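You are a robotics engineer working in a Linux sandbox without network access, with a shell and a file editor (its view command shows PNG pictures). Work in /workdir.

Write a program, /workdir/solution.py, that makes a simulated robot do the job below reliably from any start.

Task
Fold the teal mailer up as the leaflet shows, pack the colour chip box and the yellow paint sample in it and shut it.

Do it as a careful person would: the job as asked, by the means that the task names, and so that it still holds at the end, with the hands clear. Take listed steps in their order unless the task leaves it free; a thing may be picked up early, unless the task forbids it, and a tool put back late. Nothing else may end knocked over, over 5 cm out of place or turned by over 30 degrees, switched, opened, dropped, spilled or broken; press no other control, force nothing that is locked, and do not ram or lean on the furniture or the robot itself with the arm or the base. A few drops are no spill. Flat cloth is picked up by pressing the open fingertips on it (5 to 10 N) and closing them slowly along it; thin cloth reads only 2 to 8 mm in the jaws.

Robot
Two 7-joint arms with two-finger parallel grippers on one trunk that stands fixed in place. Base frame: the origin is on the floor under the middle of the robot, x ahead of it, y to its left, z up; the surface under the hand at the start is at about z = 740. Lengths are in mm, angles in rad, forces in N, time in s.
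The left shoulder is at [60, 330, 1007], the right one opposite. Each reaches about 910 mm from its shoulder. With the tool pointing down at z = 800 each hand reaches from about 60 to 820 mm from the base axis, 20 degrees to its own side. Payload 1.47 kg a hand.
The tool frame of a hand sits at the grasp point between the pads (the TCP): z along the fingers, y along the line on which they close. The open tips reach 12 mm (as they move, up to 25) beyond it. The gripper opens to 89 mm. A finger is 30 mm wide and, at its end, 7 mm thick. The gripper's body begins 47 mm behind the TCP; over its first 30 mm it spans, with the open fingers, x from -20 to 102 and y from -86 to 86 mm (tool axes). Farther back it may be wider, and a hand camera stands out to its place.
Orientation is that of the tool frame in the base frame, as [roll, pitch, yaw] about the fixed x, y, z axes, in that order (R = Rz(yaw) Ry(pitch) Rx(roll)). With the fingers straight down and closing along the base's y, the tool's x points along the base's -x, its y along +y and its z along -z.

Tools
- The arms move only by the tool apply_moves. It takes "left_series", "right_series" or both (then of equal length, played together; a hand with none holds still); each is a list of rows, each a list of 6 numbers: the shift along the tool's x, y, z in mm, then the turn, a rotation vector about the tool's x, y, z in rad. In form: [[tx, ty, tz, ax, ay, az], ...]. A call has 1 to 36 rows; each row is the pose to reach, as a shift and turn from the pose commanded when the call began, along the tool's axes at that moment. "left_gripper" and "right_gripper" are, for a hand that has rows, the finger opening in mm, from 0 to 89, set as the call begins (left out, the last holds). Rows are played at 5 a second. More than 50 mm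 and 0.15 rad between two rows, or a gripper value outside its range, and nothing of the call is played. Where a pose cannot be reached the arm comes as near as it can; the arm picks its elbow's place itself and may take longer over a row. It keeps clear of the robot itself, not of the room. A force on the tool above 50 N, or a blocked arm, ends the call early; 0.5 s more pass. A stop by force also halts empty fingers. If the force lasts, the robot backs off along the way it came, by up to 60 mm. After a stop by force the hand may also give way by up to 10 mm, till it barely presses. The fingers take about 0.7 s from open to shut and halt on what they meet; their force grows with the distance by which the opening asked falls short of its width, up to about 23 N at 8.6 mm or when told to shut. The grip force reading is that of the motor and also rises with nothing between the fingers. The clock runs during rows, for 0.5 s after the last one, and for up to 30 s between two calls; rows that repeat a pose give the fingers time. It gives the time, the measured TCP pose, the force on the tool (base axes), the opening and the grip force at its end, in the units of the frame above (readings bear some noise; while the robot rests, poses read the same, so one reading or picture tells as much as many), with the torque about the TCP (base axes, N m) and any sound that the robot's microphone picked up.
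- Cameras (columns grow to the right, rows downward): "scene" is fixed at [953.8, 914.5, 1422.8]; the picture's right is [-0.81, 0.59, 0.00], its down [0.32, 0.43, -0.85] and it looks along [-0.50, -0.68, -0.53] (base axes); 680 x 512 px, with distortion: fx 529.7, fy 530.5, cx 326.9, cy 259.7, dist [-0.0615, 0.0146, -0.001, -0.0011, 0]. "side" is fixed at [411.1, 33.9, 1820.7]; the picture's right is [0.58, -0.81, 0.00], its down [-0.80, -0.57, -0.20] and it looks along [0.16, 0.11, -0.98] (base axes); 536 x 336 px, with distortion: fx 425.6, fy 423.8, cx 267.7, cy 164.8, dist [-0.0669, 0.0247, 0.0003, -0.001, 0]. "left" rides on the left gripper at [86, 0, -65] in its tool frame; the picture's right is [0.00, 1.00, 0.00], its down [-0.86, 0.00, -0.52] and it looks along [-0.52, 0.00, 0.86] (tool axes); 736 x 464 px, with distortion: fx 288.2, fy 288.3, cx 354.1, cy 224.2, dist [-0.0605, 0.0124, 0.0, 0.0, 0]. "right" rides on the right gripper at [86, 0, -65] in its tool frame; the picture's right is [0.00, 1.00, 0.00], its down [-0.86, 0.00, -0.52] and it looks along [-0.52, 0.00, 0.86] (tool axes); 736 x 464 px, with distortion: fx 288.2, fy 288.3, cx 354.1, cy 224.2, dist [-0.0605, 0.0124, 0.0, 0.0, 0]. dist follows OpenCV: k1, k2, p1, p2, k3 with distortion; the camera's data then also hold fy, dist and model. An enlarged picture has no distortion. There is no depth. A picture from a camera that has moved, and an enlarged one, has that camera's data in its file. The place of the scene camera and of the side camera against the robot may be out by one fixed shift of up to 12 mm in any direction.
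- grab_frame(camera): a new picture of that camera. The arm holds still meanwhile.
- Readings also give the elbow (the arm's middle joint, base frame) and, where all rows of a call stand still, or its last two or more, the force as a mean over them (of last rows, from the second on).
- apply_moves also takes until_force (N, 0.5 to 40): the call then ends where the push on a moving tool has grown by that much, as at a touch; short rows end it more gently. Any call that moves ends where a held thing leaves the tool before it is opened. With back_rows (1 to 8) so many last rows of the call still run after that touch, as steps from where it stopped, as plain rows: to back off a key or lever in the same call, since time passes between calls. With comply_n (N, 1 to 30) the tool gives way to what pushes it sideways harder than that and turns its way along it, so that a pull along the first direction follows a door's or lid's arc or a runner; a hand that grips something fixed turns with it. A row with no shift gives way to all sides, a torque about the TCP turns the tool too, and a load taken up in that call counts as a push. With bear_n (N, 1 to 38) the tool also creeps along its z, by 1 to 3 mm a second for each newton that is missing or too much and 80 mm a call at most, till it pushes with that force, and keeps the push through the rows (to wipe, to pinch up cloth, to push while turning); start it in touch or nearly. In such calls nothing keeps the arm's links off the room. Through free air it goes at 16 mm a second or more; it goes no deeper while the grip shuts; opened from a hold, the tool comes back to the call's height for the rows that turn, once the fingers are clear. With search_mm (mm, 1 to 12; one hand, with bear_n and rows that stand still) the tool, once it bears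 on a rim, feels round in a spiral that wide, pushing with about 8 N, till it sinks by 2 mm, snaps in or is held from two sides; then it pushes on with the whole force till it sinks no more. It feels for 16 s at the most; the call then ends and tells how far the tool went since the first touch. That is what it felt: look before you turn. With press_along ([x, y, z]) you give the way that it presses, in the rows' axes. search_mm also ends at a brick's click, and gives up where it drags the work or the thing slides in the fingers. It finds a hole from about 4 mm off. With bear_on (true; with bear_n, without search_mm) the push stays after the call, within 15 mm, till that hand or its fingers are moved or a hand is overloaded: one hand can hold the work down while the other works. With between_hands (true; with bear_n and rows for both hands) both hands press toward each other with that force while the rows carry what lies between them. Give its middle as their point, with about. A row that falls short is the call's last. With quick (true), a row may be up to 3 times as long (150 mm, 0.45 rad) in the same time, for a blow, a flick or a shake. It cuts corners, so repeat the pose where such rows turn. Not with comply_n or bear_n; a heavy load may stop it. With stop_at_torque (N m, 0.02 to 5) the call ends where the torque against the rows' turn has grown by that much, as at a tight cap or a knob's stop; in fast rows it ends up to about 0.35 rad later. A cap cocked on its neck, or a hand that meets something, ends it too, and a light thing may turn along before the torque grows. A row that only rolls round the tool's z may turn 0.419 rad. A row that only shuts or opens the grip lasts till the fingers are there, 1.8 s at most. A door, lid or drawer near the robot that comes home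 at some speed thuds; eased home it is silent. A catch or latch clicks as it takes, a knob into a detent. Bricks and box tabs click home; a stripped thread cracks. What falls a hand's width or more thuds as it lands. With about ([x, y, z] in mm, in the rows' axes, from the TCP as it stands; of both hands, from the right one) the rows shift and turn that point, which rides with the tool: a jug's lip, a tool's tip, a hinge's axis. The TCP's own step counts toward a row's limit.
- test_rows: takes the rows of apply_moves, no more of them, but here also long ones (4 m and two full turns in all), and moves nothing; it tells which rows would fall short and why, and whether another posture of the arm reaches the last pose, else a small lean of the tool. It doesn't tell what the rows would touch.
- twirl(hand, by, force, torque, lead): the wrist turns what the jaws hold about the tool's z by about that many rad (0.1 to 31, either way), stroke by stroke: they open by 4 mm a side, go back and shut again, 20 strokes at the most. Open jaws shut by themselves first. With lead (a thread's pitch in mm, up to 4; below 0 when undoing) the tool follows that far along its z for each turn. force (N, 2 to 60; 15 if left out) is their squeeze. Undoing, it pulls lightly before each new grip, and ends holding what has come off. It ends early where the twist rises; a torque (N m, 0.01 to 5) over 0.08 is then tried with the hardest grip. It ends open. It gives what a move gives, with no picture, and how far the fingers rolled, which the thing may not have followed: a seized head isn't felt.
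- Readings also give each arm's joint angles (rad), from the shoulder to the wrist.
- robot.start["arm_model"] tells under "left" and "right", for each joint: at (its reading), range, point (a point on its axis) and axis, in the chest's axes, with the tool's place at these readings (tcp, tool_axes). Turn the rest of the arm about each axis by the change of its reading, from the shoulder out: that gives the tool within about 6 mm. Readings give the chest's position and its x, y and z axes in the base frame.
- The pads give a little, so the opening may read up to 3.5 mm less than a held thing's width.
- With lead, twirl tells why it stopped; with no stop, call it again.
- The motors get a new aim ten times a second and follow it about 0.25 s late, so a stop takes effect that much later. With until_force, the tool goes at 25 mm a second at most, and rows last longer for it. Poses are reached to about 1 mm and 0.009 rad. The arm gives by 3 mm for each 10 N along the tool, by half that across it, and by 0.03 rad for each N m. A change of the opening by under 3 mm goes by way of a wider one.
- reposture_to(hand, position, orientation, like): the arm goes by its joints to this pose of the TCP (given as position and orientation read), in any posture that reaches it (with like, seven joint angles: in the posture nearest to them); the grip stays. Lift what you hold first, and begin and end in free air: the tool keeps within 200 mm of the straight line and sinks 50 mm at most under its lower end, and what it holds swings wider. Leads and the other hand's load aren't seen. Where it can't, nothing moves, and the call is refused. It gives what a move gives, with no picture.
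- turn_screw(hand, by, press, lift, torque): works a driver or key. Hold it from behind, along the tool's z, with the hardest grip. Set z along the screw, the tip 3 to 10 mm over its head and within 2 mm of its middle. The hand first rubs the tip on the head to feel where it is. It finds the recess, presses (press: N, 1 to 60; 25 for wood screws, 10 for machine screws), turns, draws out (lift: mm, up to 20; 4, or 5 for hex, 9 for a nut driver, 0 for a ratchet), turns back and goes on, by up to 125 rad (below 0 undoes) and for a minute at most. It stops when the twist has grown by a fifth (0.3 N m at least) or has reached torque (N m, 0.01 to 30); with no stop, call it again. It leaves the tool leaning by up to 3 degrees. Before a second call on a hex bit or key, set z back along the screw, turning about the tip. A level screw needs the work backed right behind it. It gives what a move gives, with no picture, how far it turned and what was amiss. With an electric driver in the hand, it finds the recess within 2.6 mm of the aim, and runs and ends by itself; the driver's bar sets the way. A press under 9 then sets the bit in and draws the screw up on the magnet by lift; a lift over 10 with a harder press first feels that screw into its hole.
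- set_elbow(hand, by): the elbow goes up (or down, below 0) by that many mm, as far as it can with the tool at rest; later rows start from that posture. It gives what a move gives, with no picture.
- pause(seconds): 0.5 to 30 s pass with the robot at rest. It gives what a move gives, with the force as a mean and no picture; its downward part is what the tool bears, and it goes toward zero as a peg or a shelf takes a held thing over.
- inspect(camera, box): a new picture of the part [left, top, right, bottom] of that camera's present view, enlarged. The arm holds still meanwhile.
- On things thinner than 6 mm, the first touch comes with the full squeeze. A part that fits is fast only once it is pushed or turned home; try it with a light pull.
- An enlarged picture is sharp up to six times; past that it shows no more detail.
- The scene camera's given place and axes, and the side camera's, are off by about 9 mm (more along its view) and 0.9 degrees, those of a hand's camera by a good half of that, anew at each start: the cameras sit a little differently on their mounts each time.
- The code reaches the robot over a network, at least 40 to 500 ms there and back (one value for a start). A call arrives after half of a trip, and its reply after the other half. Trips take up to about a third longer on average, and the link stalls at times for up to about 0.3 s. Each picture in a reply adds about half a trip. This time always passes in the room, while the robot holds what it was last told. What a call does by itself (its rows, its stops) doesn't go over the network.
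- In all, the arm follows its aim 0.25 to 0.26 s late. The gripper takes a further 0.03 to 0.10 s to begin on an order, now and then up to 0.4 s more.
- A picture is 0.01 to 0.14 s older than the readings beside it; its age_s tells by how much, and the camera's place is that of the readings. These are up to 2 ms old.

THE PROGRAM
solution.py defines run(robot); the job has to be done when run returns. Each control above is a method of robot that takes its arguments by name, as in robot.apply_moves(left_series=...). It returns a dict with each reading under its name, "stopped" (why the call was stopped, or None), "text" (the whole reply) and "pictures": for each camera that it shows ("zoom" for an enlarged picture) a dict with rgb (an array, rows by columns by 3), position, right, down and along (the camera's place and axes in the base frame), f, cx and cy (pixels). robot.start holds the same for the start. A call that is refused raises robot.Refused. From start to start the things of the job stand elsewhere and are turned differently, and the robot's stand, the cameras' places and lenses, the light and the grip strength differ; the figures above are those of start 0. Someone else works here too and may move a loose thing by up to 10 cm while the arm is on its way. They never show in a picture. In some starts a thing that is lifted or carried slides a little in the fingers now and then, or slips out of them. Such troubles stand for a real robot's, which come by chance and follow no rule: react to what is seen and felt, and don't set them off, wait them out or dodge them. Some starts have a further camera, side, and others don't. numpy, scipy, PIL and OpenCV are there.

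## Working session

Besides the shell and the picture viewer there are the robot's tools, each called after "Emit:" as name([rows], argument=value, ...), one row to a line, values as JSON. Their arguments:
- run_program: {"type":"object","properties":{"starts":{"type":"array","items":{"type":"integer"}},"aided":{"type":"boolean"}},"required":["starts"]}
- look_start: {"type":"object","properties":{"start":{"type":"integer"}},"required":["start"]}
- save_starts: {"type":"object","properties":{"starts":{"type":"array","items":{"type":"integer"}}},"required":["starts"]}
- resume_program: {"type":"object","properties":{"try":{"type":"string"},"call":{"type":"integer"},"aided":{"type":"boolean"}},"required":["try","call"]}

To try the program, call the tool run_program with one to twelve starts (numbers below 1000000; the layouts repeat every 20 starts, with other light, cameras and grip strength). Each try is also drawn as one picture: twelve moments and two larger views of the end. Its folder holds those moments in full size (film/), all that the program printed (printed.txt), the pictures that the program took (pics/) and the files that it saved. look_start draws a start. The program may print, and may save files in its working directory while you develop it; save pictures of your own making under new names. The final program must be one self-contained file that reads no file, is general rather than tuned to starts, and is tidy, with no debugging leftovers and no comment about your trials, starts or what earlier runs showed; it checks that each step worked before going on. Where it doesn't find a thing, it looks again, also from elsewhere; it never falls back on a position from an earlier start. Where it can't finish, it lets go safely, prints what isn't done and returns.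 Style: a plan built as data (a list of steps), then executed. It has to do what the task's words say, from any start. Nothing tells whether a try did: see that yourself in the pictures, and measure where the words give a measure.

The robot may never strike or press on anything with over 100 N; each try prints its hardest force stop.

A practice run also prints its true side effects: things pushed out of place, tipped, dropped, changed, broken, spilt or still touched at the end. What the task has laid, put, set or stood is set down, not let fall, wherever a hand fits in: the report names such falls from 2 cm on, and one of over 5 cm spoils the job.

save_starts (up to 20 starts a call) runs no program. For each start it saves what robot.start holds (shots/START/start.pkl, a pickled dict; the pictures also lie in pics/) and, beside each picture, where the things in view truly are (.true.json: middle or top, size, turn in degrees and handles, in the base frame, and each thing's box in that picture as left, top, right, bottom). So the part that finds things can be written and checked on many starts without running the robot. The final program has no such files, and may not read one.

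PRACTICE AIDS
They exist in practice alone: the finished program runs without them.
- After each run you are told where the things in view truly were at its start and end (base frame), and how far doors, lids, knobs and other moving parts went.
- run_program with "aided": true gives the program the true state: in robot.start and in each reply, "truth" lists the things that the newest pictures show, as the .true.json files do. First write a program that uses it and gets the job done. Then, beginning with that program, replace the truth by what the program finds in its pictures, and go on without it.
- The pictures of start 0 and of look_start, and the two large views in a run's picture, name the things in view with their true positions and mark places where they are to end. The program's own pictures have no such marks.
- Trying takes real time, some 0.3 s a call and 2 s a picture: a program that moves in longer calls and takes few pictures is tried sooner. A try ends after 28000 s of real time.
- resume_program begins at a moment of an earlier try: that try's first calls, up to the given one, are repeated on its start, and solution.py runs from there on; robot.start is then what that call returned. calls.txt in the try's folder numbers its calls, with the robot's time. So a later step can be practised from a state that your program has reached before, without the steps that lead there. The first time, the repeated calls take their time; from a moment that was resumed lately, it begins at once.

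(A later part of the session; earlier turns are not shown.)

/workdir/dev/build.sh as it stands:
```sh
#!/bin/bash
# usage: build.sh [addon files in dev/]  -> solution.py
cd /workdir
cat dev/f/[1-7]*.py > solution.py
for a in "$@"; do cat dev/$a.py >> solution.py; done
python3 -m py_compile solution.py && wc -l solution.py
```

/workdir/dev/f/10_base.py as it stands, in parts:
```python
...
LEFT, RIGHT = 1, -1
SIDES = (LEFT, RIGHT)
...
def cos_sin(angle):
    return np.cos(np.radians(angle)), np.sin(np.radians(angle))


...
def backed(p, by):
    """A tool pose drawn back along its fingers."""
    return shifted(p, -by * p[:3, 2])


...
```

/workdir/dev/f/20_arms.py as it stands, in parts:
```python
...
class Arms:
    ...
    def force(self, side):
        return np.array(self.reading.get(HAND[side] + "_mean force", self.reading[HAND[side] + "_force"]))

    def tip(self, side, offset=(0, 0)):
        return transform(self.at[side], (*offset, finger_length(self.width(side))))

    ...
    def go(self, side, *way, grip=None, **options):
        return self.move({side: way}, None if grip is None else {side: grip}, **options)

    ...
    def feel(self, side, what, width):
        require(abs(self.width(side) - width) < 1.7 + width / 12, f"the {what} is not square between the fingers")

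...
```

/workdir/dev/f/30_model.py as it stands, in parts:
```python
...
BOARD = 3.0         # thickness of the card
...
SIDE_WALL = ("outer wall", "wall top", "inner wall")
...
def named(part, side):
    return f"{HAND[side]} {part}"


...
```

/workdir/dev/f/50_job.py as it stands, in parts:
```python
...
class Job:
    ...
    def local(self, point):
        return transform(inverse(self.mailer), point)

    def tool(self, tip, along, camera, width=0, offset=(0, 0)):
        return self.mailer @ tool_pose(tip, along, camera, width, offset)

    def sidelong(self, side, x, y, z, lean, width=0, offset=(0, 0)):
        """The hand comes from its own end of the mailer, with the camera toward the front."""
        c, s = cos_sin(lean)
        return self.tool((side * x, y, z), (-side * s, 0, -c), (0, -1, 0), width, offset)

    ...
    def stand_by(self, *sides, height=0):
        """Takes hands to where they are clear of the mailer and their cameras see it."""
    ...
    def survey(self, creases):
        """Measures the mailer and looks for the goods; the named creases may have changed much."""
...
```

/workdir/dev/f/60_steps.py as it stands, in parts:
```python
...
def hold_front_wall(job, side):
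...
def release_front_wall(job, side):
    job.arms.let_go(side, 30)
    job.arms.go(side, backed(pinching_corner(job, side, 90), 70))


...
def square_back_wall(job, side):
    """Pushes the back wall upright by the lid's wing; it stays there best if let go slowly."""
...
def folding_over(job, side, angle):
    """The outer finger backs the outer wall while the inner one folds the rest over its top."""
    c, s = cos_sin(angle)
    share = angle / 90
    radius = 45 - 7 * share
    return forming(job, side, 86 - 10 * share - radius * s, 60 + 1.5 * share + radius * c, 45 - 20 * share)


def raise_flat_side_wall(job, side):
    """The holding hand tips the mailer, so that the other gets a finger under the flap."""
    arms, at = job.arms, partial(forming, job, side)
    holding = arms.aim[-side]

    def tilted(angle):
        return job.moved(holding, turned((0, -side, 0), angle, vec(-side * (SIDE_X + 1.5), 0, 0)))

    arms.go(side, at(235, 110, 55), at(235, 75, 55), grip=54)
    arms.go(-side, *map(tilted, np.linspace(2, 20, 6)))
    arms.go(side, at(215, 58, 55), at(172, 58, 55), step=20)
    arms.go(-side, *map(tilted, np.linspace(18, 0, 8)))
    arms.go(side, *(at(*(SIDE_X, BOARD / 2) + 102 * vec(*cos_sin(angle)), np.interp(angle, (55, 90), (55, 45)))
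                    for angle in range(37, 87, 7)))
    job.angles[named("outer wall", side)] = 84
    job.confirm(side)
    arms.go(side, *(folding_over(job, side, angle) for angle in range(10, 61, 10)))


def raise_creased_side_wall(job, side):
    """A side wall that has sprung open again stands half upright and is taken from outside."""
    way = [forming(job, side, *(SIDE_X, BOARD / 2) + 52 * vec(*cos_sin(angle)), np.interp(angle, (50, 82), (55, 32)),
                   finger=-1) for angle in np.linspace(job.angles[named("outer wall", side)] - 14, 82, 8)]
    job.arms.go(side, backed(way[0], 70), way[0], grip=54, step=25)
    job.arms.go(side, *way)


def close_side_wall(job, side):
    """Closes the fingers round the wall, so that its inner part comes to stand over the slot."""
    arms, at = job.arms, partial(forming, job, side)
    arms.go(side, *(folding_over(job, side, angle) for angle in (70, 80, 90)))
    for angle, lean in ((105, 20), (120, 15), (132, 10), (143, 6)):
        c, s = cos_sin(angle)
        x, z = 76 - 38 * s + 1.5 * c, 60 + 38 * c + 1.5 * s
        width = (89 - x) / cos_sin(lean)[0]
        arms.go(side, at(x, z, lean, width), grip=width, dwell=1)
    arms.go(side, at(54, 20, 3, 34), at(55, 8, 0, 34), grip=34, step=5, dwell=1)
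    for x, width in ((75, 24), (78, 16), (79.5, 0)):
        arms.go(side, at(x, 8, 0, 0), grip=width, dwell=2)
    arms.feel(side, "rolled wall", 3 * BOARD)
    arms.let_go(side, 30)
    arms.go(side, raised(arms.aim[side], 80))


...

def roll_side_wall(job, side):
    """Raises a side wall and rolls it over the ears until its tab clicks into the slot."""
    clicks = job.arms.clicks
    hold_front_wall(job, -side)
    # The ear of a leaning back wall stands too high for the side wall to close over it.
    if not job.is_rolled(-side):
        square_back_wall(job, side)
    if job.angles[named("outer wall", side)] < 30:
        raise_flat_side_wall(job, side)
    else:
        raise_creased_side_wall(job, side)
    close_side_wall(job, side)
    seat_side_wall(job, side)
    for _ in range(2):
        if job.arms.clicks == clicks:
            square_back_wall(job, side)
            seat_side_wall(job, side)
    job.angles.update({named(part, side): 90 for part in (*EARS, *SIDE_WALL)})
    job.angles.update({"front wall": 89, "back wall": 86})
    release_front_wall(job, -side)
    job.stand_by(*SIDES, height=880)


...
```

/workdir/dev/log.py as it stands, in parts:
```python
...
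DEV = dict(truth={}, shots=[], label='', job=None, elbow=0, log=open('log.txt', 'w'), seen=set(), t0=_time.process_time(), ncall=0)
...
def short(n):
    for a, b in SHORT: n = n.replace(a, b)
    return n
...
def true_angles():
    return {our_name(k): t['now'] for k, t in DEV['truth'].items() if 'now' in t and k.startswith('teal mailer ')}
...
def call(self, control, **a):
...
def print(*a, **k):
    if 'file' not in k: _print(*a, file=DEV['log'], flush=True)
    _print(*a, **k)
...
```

Emit:
resume_program(try="051_start11", call=284, aided=true)

```text
start 11: the program ran to its end; ended at 571 s after 61 calls; force stops 0; side effects: none; picture: runs/054_start11/film.png
truly, at the start (base frame, mm): teal mailer middle [648.0, -73.0, 741.0], turned 144.0 degrees; colour chip box middle [758.0, -391.0, 748.0], turned -139.0 degrees; teal mailer inside top [646.0, -76.0, 743.0], turned 144.0 degrees; yellow paint sample middle [636.0, 243.0, 750.0], turned -141.0 degrees; teal mailer right inner wall middle [504.0, 31.0, 741.0], turned to -0.0 degrees (shut 90.0, open 0.0); teal mailer right wall top middle [530.0, 12.0, 741.0], turned to -0.0 degrees (shut 90.0, open 0.0); teal mailer right front ear middle [611.0, 52.0, 741.0], turned to -0.0 degrees (shut 90.0, open 0.0); teal mailer right outer wall middle [556.0, -7.0, 741.0], turned to -0.0 degrees (shut 90.0, open 0.0); teal mailer right back ear middle [519.0, -78.0, 741.0], turned to 0.0 degrees (shut 90.0, open 0.0); teal mailer front wall middle [695.0, -7.0, 741.0], turned to 0.0 degrees (shut 90.0, open 0.0); teal mailer right lid wing middle [479.0, -149.0, 741.0], turned to 0.0 degrees (shut 90.0, open 0.0); teal mailer back wall middle [601.0, -139.0, 741.0], turned to -0.0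 degrees (shut 90.0, open 0.0); teal mailer lid middle [555.0, -203.0, 741.0], turned to -0.0 degrees (shut 90.0, open 0.0); teal mailer left front ear middle [778.0, -67.0, 741.0], turned to -0.0 degrees (shut 90.0, open 0.0); teal mailer left outer wall middle [740.0, -138.0, 741.0], turned to -0.0 degrees (shut 90.0, open 0.0); teal mailer left back ear middle [685.0, -197.0, 741.0], turned to 0.0 degrees (shut 90.0, open 0.0)
truly, at the end (base frame, mm): teal mailer middle [540.0, 40.0, 741.0], turned 90.0 degrees; colour chip box middle [758.0, -391.0, 748.0], turned -139.0 degrees; teal mailer inside top [536.0, 40.0, 743.0], turned 90.0 degrees; yellow paint sample middle [644.0, 360.0, 750.0], turned 180.0 degrees; teal mailer right inner wall middle [540.0, 135.0, 806.0], turned to 61.4 degrees (shut 90.0, open 0.0); teal mailer right lid wing middle [476.0, 134.0, 850.0], turned to 1.5 degrees (shut 90.0, open 0.0); teal mailer left front ear middle [573.0, -42.0, 772.0], turned to 84.4 degrees (shut 90.0, open 0.0); teal mailer right wall top middle [540.0, 161.0, 790.0], turned to 43.4 degrees (shut 90.0, open 0.0); teal mailer right front ear middle [573.0, 122.0, 772.0], turned to 83.6 degrees (shut 90.0, open 0.0); teal mailer right back ear middle [507.0, 123.0, 772.0], turned to 81.7 degrees (shut 90.0, open 0.0); teal mailer right outer wall middle [540.0, 142.0, 764.0], turned to 50.2 degrees (shut 90.0, open 0.0); teal mailer lid middle [475.0, 40.0, 850.0], turned to 1.1 degrees (shut 90.0, open 0.0); teal mailer front wall middle [595.0, 40.0, 770.0], turned to 82.6 degrees (shut 90.0, open 0.0); teal mailer left lid wing middle [475.0, -53.0, 850.0], turned to 1.2 degrees (shut 90.0, open 0.0); teal mailer left back ear middle [506.0, -46.0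, 772.0], turned to 73.1 degrees (shut 90.0, open 0.0); teal mailer left outer wall middle [540.0, -73.0, 744.0], turned to 4.9 degrees (shut 90.0, open 0.0)
truly, parts that move: teal mailer right inner wall turns from 90 (shut) to 0 (open) degrees: -0 at the start, -0 to 111.1 on the way, 61.4 at the end; teal mailer right wall top turns from 90 (shut) to 0 (open) degrees: -0 at the start, -0 to 70.2 on the way, 43.4 at the end; teal mailer right front ear turns from 90 (shut) to 0 (open) degrees: -0 at the start, -0 to 89.5 on the way, 83.6 at the end; teal mailer right outer wall turns from 90 (shut) to 0 (open) degrees: -0 at the start, -0 to 90 on the way, 50.2 at the end; teal mailer right back ear turns from 90 (shut) to 0 (open) degrees: 0 at the start, 0 to 94 on the way, 81.7 at the end; teal mailer front wall turns from 90 (shut) to 0 (open) degrees: 0 at the start, 0 to 92.4 on the way, 82.6 at the end; teal mailer right lid wing turns from 90 (shut) to 0 (open) degrees: 0 at the start, 0 to 6.4 on the way, 1.5 at the end; teal mailer back wall turns from 90 (shut) to 0 (open) degrees: -0 at the start, -0 to 91.1 on the way, 82.4 at the end
squared clicks 0 Lh1=39.8 Lh2=43.3 Lh3=57.2 BW=83.0 FW=89.4 Lbe=81.7 Lfe=84.3 [165.5  -1.9  94.9] -0.6
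shut clicks 0 Lh1=90.0 Lh2=68.9 Lh3=111.1 BW=82.9 FW=89.5 Lbe=89.5 Lfe=89.5 [80.9 -8.8  6.5] 0.0
open clicks 0 Lh1=89.2 Lh2=68.3 Lh3=101.9 BW=82.9 FW=89.6 Lbe=89.3 Lfe=89.4 [81.5 -9.   7.7] -0.0
closed clicks 0 Lh1=50.9 Lh2=43.4 Lh3=61.4 FW=89.5 Lbe=81.9 Lfe=85.9 [80.  -5.9 86.4] 0.6
pressed clicks 0 Lh1=52.5 Lh2=45.7 Lh3=72.8 BW=82.1 FW=89.9 Lbe=89.2 Lfe=86.3 [75.7 -9.9 65.7] 18.4
lifted clicks 0 Lh1=50.3 Lh2=43.5 Lh3=61.4 FW=89.4 Lbe=81.7 Lfe=85.7 [ 81.5 -11.3 100.4] 0.3
squared clicks 0 Lh1=49.4 Lh2=43.5 Lh3=61.4 BW=83.4 FW=89.5 Lbe=81.7 Lfe=85.7 [165.1  -0.7  97.7] -0.3
pressed clicks 0 Lh1=49.9 Lh2=48.5 Lh3=70.7 BW=83.2 FW=89.7 Lbe=85.7 Lfe=85.9 [ 78.9 -10.2  65.6] 15.0
lifted clicks 0 Lh1=49.4 Lh2=43.5 Lh3=61.4 BW=82.9 FW=89.4 Lbe=81.7 Lfe=85.6 [82.2 -7.1 98.5] 0.3
pressed clicks 0 Lh1=54.7 Lh2=45.8 Lh3=72.7 BW=82.9 FW=89.7 Lbe=94.0 Lfe=86.4 [72.  -8.6 65.6] 15.3
lifted clicks 0 Lh1=50.4 Lh2=43.5 Lh3=61.4 BW=82.5 FW=89.3 Lbe=81.7 Lfe=85.6 [75.8 -8.5 99.9] 0.9
released clicks 0 Lh1=50.2 Lh2=43.4 Lh3=61.4 FW=82.6 Lbe=81.7 Lfe=83.6 [76.1 -8.  99.2] -0.3
```

```bash
cd /workdir
dev/x.sh runs/051_start11/state_284.pkl log <<'E'
side = LEFT
N = ('left outer wall', 'left wall top', 'left inner wall', 'back wall', 'front wall')
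def t(tag):
    print(tag, 'clicks', arms.clicks, end=' '); job.arms.call('grab_frame', camera='scene'); a = true_angles()
    print(' '.join(f"{short(k)}={a[k]:.1f}" for k in N if DEV['truth'].get('teal mailer ' + k.replace('left', 'right'), {}).get('stamp') == DEV['moves']), np.round(job.local(arms.tip(side)), 1), np.round(job.mailer[:3, :3].T @ arms.force(side), 1), arms.width(side), arms.reading['left_wrist_torque'])
job.stand_by(*SIDES, height=900)
job.survey([named(p, LEFT) for p in SIDE_WALL])
hold_front_wall(job, -side)
square_back_wall(job, side)
raise_creased_side_wall(job, side)
at = partial(forming, job, side)
arms.go(side, *(folding_over(job, side, angle) for angle in (70, 80, 90)))
for angle, lean in ((105, 20), (120, 15), (132, 10), (143, 6)):
    c, s = cos_sin(angle)
    x, z = 76 - 38 * s + 1.5 * c, 60 + 38 * c + 1.5 * s
    width = (89 - x) / cos_sin(lean)[0]
    arms.go(side, at(x, z, lean, width), grip=width, dwell=1)
t('143')
def astride(x, z):
    c, s = cos_sin(35)
    return job.tool((side * x, 28, z), (0, s, -c), (0, -1, 0))
arms.go(side, at(54, 20, 3, 34), grip=34, step=5, dwell=1); t('34')
arms.go(side, astride(72, 28)); t('tilted')
for x, width in ((75, 24), (78, 16), (79.5, 7)):
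    arms.go(side, astride(x, 28), grip=width, dwell=2); t(width)
for z in (24, 21, 18, 15, 12, 9):
    arms.go(side, astride(79.5, z), step=3, dwell=2); t(z)
    if arms.force(side)[2] > 20: break
arms.go(side, grip=16, dwell=2); t('opened')
arms.go(side, astride(79.5, 28), grip=30); t('up')
arms.go(side, backed(astride(79.5, 40), 70)); t('out')
release_front_wall(job, -side); t('released')
E
```

```text
1706 solution.py
```

Emit:
resume_program(try="051_start11", call=284, aided=true)

```text
start 11: the program ran to its end; ended at 553 s after 56 calls; force stops 0; side effects: none; picture: runs/055_start11/film.png
truly, at the start (base frame, mm): teal mailer middle [648.0, -73.0, 741.0], turned 144.0 degrees; colour chip box middle [758.0, -391.0, 748.0], turned -139.0 degrees; teal mailer inside top [646.0, -76.0, 743.0], turned 144.0 degrees; yellow paint sample middle [636.0, 243.0, 750.0], turned -141.0 degrees; teal mailer right inner wall middle [504.0, 31.0, 741.0], turned to -0.0 degrees (shut 90.0, open 0.0); teal mailer right wall top middle [530.0, 12.0, 741.0], turned to -0.0 degrees (shut 90.0, open 0.0); teal mailer right front ear middle [611.0, 52.0, 741.0], turned to -0.0 degrees (shut 90.0, open 0.0); teal mailer right outer wall middle [556.0, -7.0, 741.0], turned to -0.0 degrees (shut 90.0, open 0.0); teal mailer right back ear middle [519.0, -78.0, 741.0], turned to 0.0 degrees (shut 90.0, open 0.0); teal mailer front wall middle [695.0, -7.0, 741.0], turned to 0.0 degrees (shut 90.0, open 0.0); teal mailer right lid wing middle [479.0, -149.0, 741.0], turned to 0.0 degrees (shut 90.0, open 0.0); teal mailer back wall middle [601.0, -139.0, 741.0], turned to -0.0 degrees (shut 90.0, open 0.0); teal mailer lid middle [555.0, -203.0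, 741.0], turned to -0.0 degrees (shut 90.0, open 0.0); teal mailer left front ear middle [778.0, -67.0, 741.0], turned to -0.0 degrees (shut 90.0, open 0.0); teal mailer left outer wall middle [740.0, -138.0, 741.0], turned to -0.0 degrees (shut 90.0, open 0.0); teal mailer left back ear middle [685.0, -197.0, 741.0], turned to 0.0 degrees (shut 90.0, open 0.0)
truly, at the end (base frame, mm): teal mailer middle [540.0, 39.0, 741.0], turned 90.0 degrees; colour chip box middle [758.0, -391.0, 748.0], turned -139.0 degrees; teal mailer inside top [536.0, 39.0, 743.0], turned 90.0 degrees; yellow paint sample middle [644.0, 360.0, 750.0], turned 180.0 degrees; teal mailer right wall top middle [539.0, 119.0, 801.0], turned to 86.5 degrees (shut 90.0, open 0.0); teal mailer right front ear middle [568.0, 119.0, 770.0], turned to 89.4 degrees (shut 90.0, open 0.0); teal mailer right lid wing middle [477.0, 132.0, 850.0], turned to 1.4 degrees (shut 90.0, open 0.0); teal mailer right inner wall middle [539.0, 115.0, 772.0], turned to 92.8 degrees (shut 90.0, open 0.0); teal mailer right outer wall middle [539.0, 122.0, 771.0], turned to 89.5 degrees (shut 90.0, open 0.0); teal mailer left front ear middle [569.0, -43.0, 770.0], turned to 84.4 degrees (shut 90.0, open 0.0); teal mailer right back ear middle [507.0, 119.0, 772.0], turned to 89.4 degrees (shut 90.0, open 0.0); teal mailer left lid wing middle [478.0, -55.0, 850.0], turned to 1.2 degrees (shut 90.0, open 0.0); teal mailer front wall middle [591.0, 39.0, 771.0], turned to 89.8 degrees (shut 90.0, open 0.0); teal mailer lid middle [477.0, 38.0, 850.0], turned to 0.8 degrees (shut 90.0, open 0.0); teal mailer left back ear middle [507.0, -48.0, 772.0], turned to 73.1 degrees (shut 90.0, open 0.0); teal mailer left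 outer wall middle [540.0, -74.0, 744.0], turned to 4.4 degrees (shut 90.0, open 0.0)
truly, parts that move: teal mailer right inner wall turns from 90 (shut) to 0 (open) degrees: -0 at the start, -0 to 111.1 on the way, 92.8 at the end; teal mailer right wall top turns from 90 (shut) to 0 (open) degrees: -0 at the start, -0 to 86.5 on the way, 86.5 at the end; teal mailer right front ear turns from 90 (shut) to 0 (open) degrees: -0 at the start, -0 to 89.5 on the way, 89.4 at the end; teal mailer right outer wall turns from 90 (shut) to 0 (open) degrees: -0 at the start, -0 to 90 on the way, 89.5 at the end; teal mailer right back ear turns from 90 (shut) to 0 (open) degrees: 0 at the start, 0 to 89.5 on the way, 89.4 at the end; teal mailer front wall turns from 90 (shut) to 0 (open) degrees: 0 at the start, 0 to 89.8 on the way, 89.8 at the end; teal mailer right lid wing turns from 90 (shut) to 0 (open) degrees: 0 at the start, 0 to 2.3 on the way, 1.4 at the end; teal mailer back wall turns from 90 (shut) to 0 (open) degrees: -0 at the start, -0 to 91.3 on the way, 83.8 at the end
143 clicks 0 Lh1=87.0 Lh2=50.3 Lh3=96.9 BW=83.8 FW=89.4 [73.4 -9.2 28.6] [-0.8 -0.3 -0.4] 37.4 [-0.06, -0.01, -0.01]
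34 clicks 0 Lh1=88.0 Lh2=61.5 Lh3=94.5 BW=83.9 FW=89.6 [ 73.6 -10.   19.4] [-0.9  0.7 -0.3] 34.3 [-0.02, 0.01, 0.05]
tilted clicks 0 Lh1=88.1 Lh2=62.9 Lh3=94.5 BW=83.9 FW=89.4 [73.4 26.6 26.9] [-1.9  0.2  0.4] 34.3 [-0.06, -0.05, 0.01]
24 clicks 0 Lh1=89.1 Lh2=64.3 Lh3=103.4 BW=83.9 FW=89.4 [77.6 26.5 26.5] [-1.2  0.1 -0.2] 23.5 [-0.04, 0.01, 0.02]
16 clicks 0 Lh1=89.7 Lh2=68.0 Lh3=108.4 BW=83.8 FW=89.4 [80.3 26.9 26.3] [-1.5 -0.1 -0.8] 16.0 [-0.03, -0.03, 0.02]
7 clicks 0 Lh1=90.0 Lh2=68.9 Lh3=111.1 BW=83.8 FW=89.3 [80.5 27.5 26.1] [-2.4 -0.4 -0.1] 8.9 [-0.02, -0.05, -0.03]
24 clicks 0 Lh1=90.0 Lh2=69.0 Lh3=111.0 BW=83.8 FW=89.3 [80.4 27.3 25.9] [-1.5 -0.4  4.8] 8.9 [-0.03, 0.12, 0.01]
21 clicks 0 Lh1=90.0 Lh2=70.1 Lh3=110.0 BW=83.8 FW=89.6 [80.5 26.7 23.9] [-0.5  1.4 10.1] 8.9 [-0.03, 0.14, -0.02]
18 clicks 0 Lh1=90.0 Lh2=70.8 Lh3=109.3 BW=83.8 FW=89.6 [80.5 26.3 22.8] [-0.3  2.   9.4] 8.9 [-0.03, 0.14, 0.01]
15 clicks 0 Lh1=89.8 Lh2=75.7 Lh3=104.6 BW=83.8 FW=89.7 [80.3 26.2 20.5] [-1.2  1.3 11.5] 9.4 [-0.04, 0.1, -0.03]
12 clicks 1 Lh1=89.7 Lh2=81.8 Lh3=98.6 BW=83.8 FW=89.7 [80.1 25.8 18.6] [-0.8  5.  17.1] 9.4 [-0.02, -0.21, -0.06]
9 clicks 1 Lh1=89.6 Lh2=86.5 Lh3=94.0 BW=83.8 FW=89.8 [80.4 24.9 17.8] [-1.   8.6 21.1] 9.4 [0.0, -0.5, -0.01]
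opened clicks 1 Lh1=89.5 Lh2=86.5 Lh3=92.8 BW=83.8 FW=89.8 [80.  24.3 17.9] [-1.9  1.5  3. ] 15.9 [0.02, -0.23, -0.1]
up clicks 1 Lh1=89.5 Lh2=86.5 Lh3=92.8 BW=83.8 FW=89.8 [81.7 28.7 27. ] [ 0.3 -0.1  0.2] 30.0 [0.01, -0.05, -0.02]
out clicks 1 Lh1=89.5 Lh2=86.5 Lh3=92.8 BW=83.8 FW=89.8 [ 80.3 -10.8  97.4] [-0.1  0.6  0.5] 30.0 [0.01, 0.0, 0.01]
released clicks 1 Lh1=89.5 Lh2=86.5 Lh3=92.8 FW=89.8 [ 80.5 -10.8  97.3] [ 0.  -0.4  0.6] 30.0 [-0.02, 0.01, -0.01]
```

```bash
cd /workdir; python3 - <<'E'
p='dev/f/60_steps.py'; s=open(p).read()
def rep(a,b):
    global s
    assert s.count(a)==1,(s.count(a),a); s=s.replace(a,b)
a=s.index('''    arms.go(side, at(54, 20, 3, 34), at(55, 8, 0, 34)'''); b=s.index("def roll_side_wall")
s=s[:a]+'''    arms.go(side, at(54, 20, 3, 34), grip=34, step=5)
    arms.go(side, astride(job, side, 72, 28))
    for x, width in ((75, 24), (78, 16), (79.5, 7)):
        arms.go(side, astride(job, side, x, 28), grip=width, dwell=2)
    arms.feel(side, "rolled wall", 3 * BOARD)


def seat_side_wall(job, side):
    """Slides the fingers down the wall until the palm presses its tab into the slot."""
    arms, clicks = job.arms, job.arms.clicks
    for z in (18, 14, 11, 8, 6, 4):
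        arms.go(side, astride(job, side, 79.5, z), step=2, dwell=2)
        if arms.force(side)[2] > (16 if arms.clicks > clicks else 27):
            break
    arms.go(side, astride(job, side, 79.5, 17), grip=16, dwell=1)
    arms.go(side, astride(job, side, 79.5, 40), backed(astride(job, side, 79.5, 40), 70), grip=30)
    arms.go(side, job.sidelong(side, 150, -20, 130, 20))


'''+s[b:]
rep('''def raise_flat_side_wall''','''def astride(job, side, x, z):
    """A finger on each face of the side wall, slanted so far that the palm can reach its top."""
    c, s = cos_sin(35)
    return job.tool((side * x, 28, z), (0, s, -c), (0, -1, 0))


def raise_flat_side_wall''')
rep('''    clicks = job.arms.clicks
    hold_front_wall(job, -side)
''','''    hold_front_wall(job, -side)
''')
rep('''    for _ in range(2):
        if job.arms.clicks == clicks:
            square_back_wall(job, side)
            seat_side_wall(job, side)
''','')
open(p,'w').write(s)
E
dev/build.sh log; python3 dev/mock.py - 2 | cut -c1-170
```

```text
1655 solution.py
2 598s 297 calls way ['col'] push 0 scoop [522.0, -1.0, 28.0] parked [[589.0, 459.0], [545.0, -355.0]] []
     ('wall', 'raise_flat_side_wall:1228<roll_side_wall:1282') (np.float64(-413.0), 'elbow')
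     ('wall', 'raise_flat_side_wall:1230<roll_side_wall:1282') (np.float64(-412.1), 'elbow')
     ('reach right', 'seat_side_wall:1271<roll_side_wall:1286') (np.float64(-4.7), [0.4, 1.2, 0.2, 0.4, 0.1, 2.0, 0.5])
```

```bash
cd /workdir && wc -l dev/f/*.py
```

```text
  120 dev/f/10_base.py
  215 dev/f/20_arms.py
   76 dev/f/30_model.py
  291 dev/f/40_eyes.py
  112 dev/f/50_job.py
  637 dev/f/60_steps.py
   77 dev/f/70_plan.py
 1528 total
```

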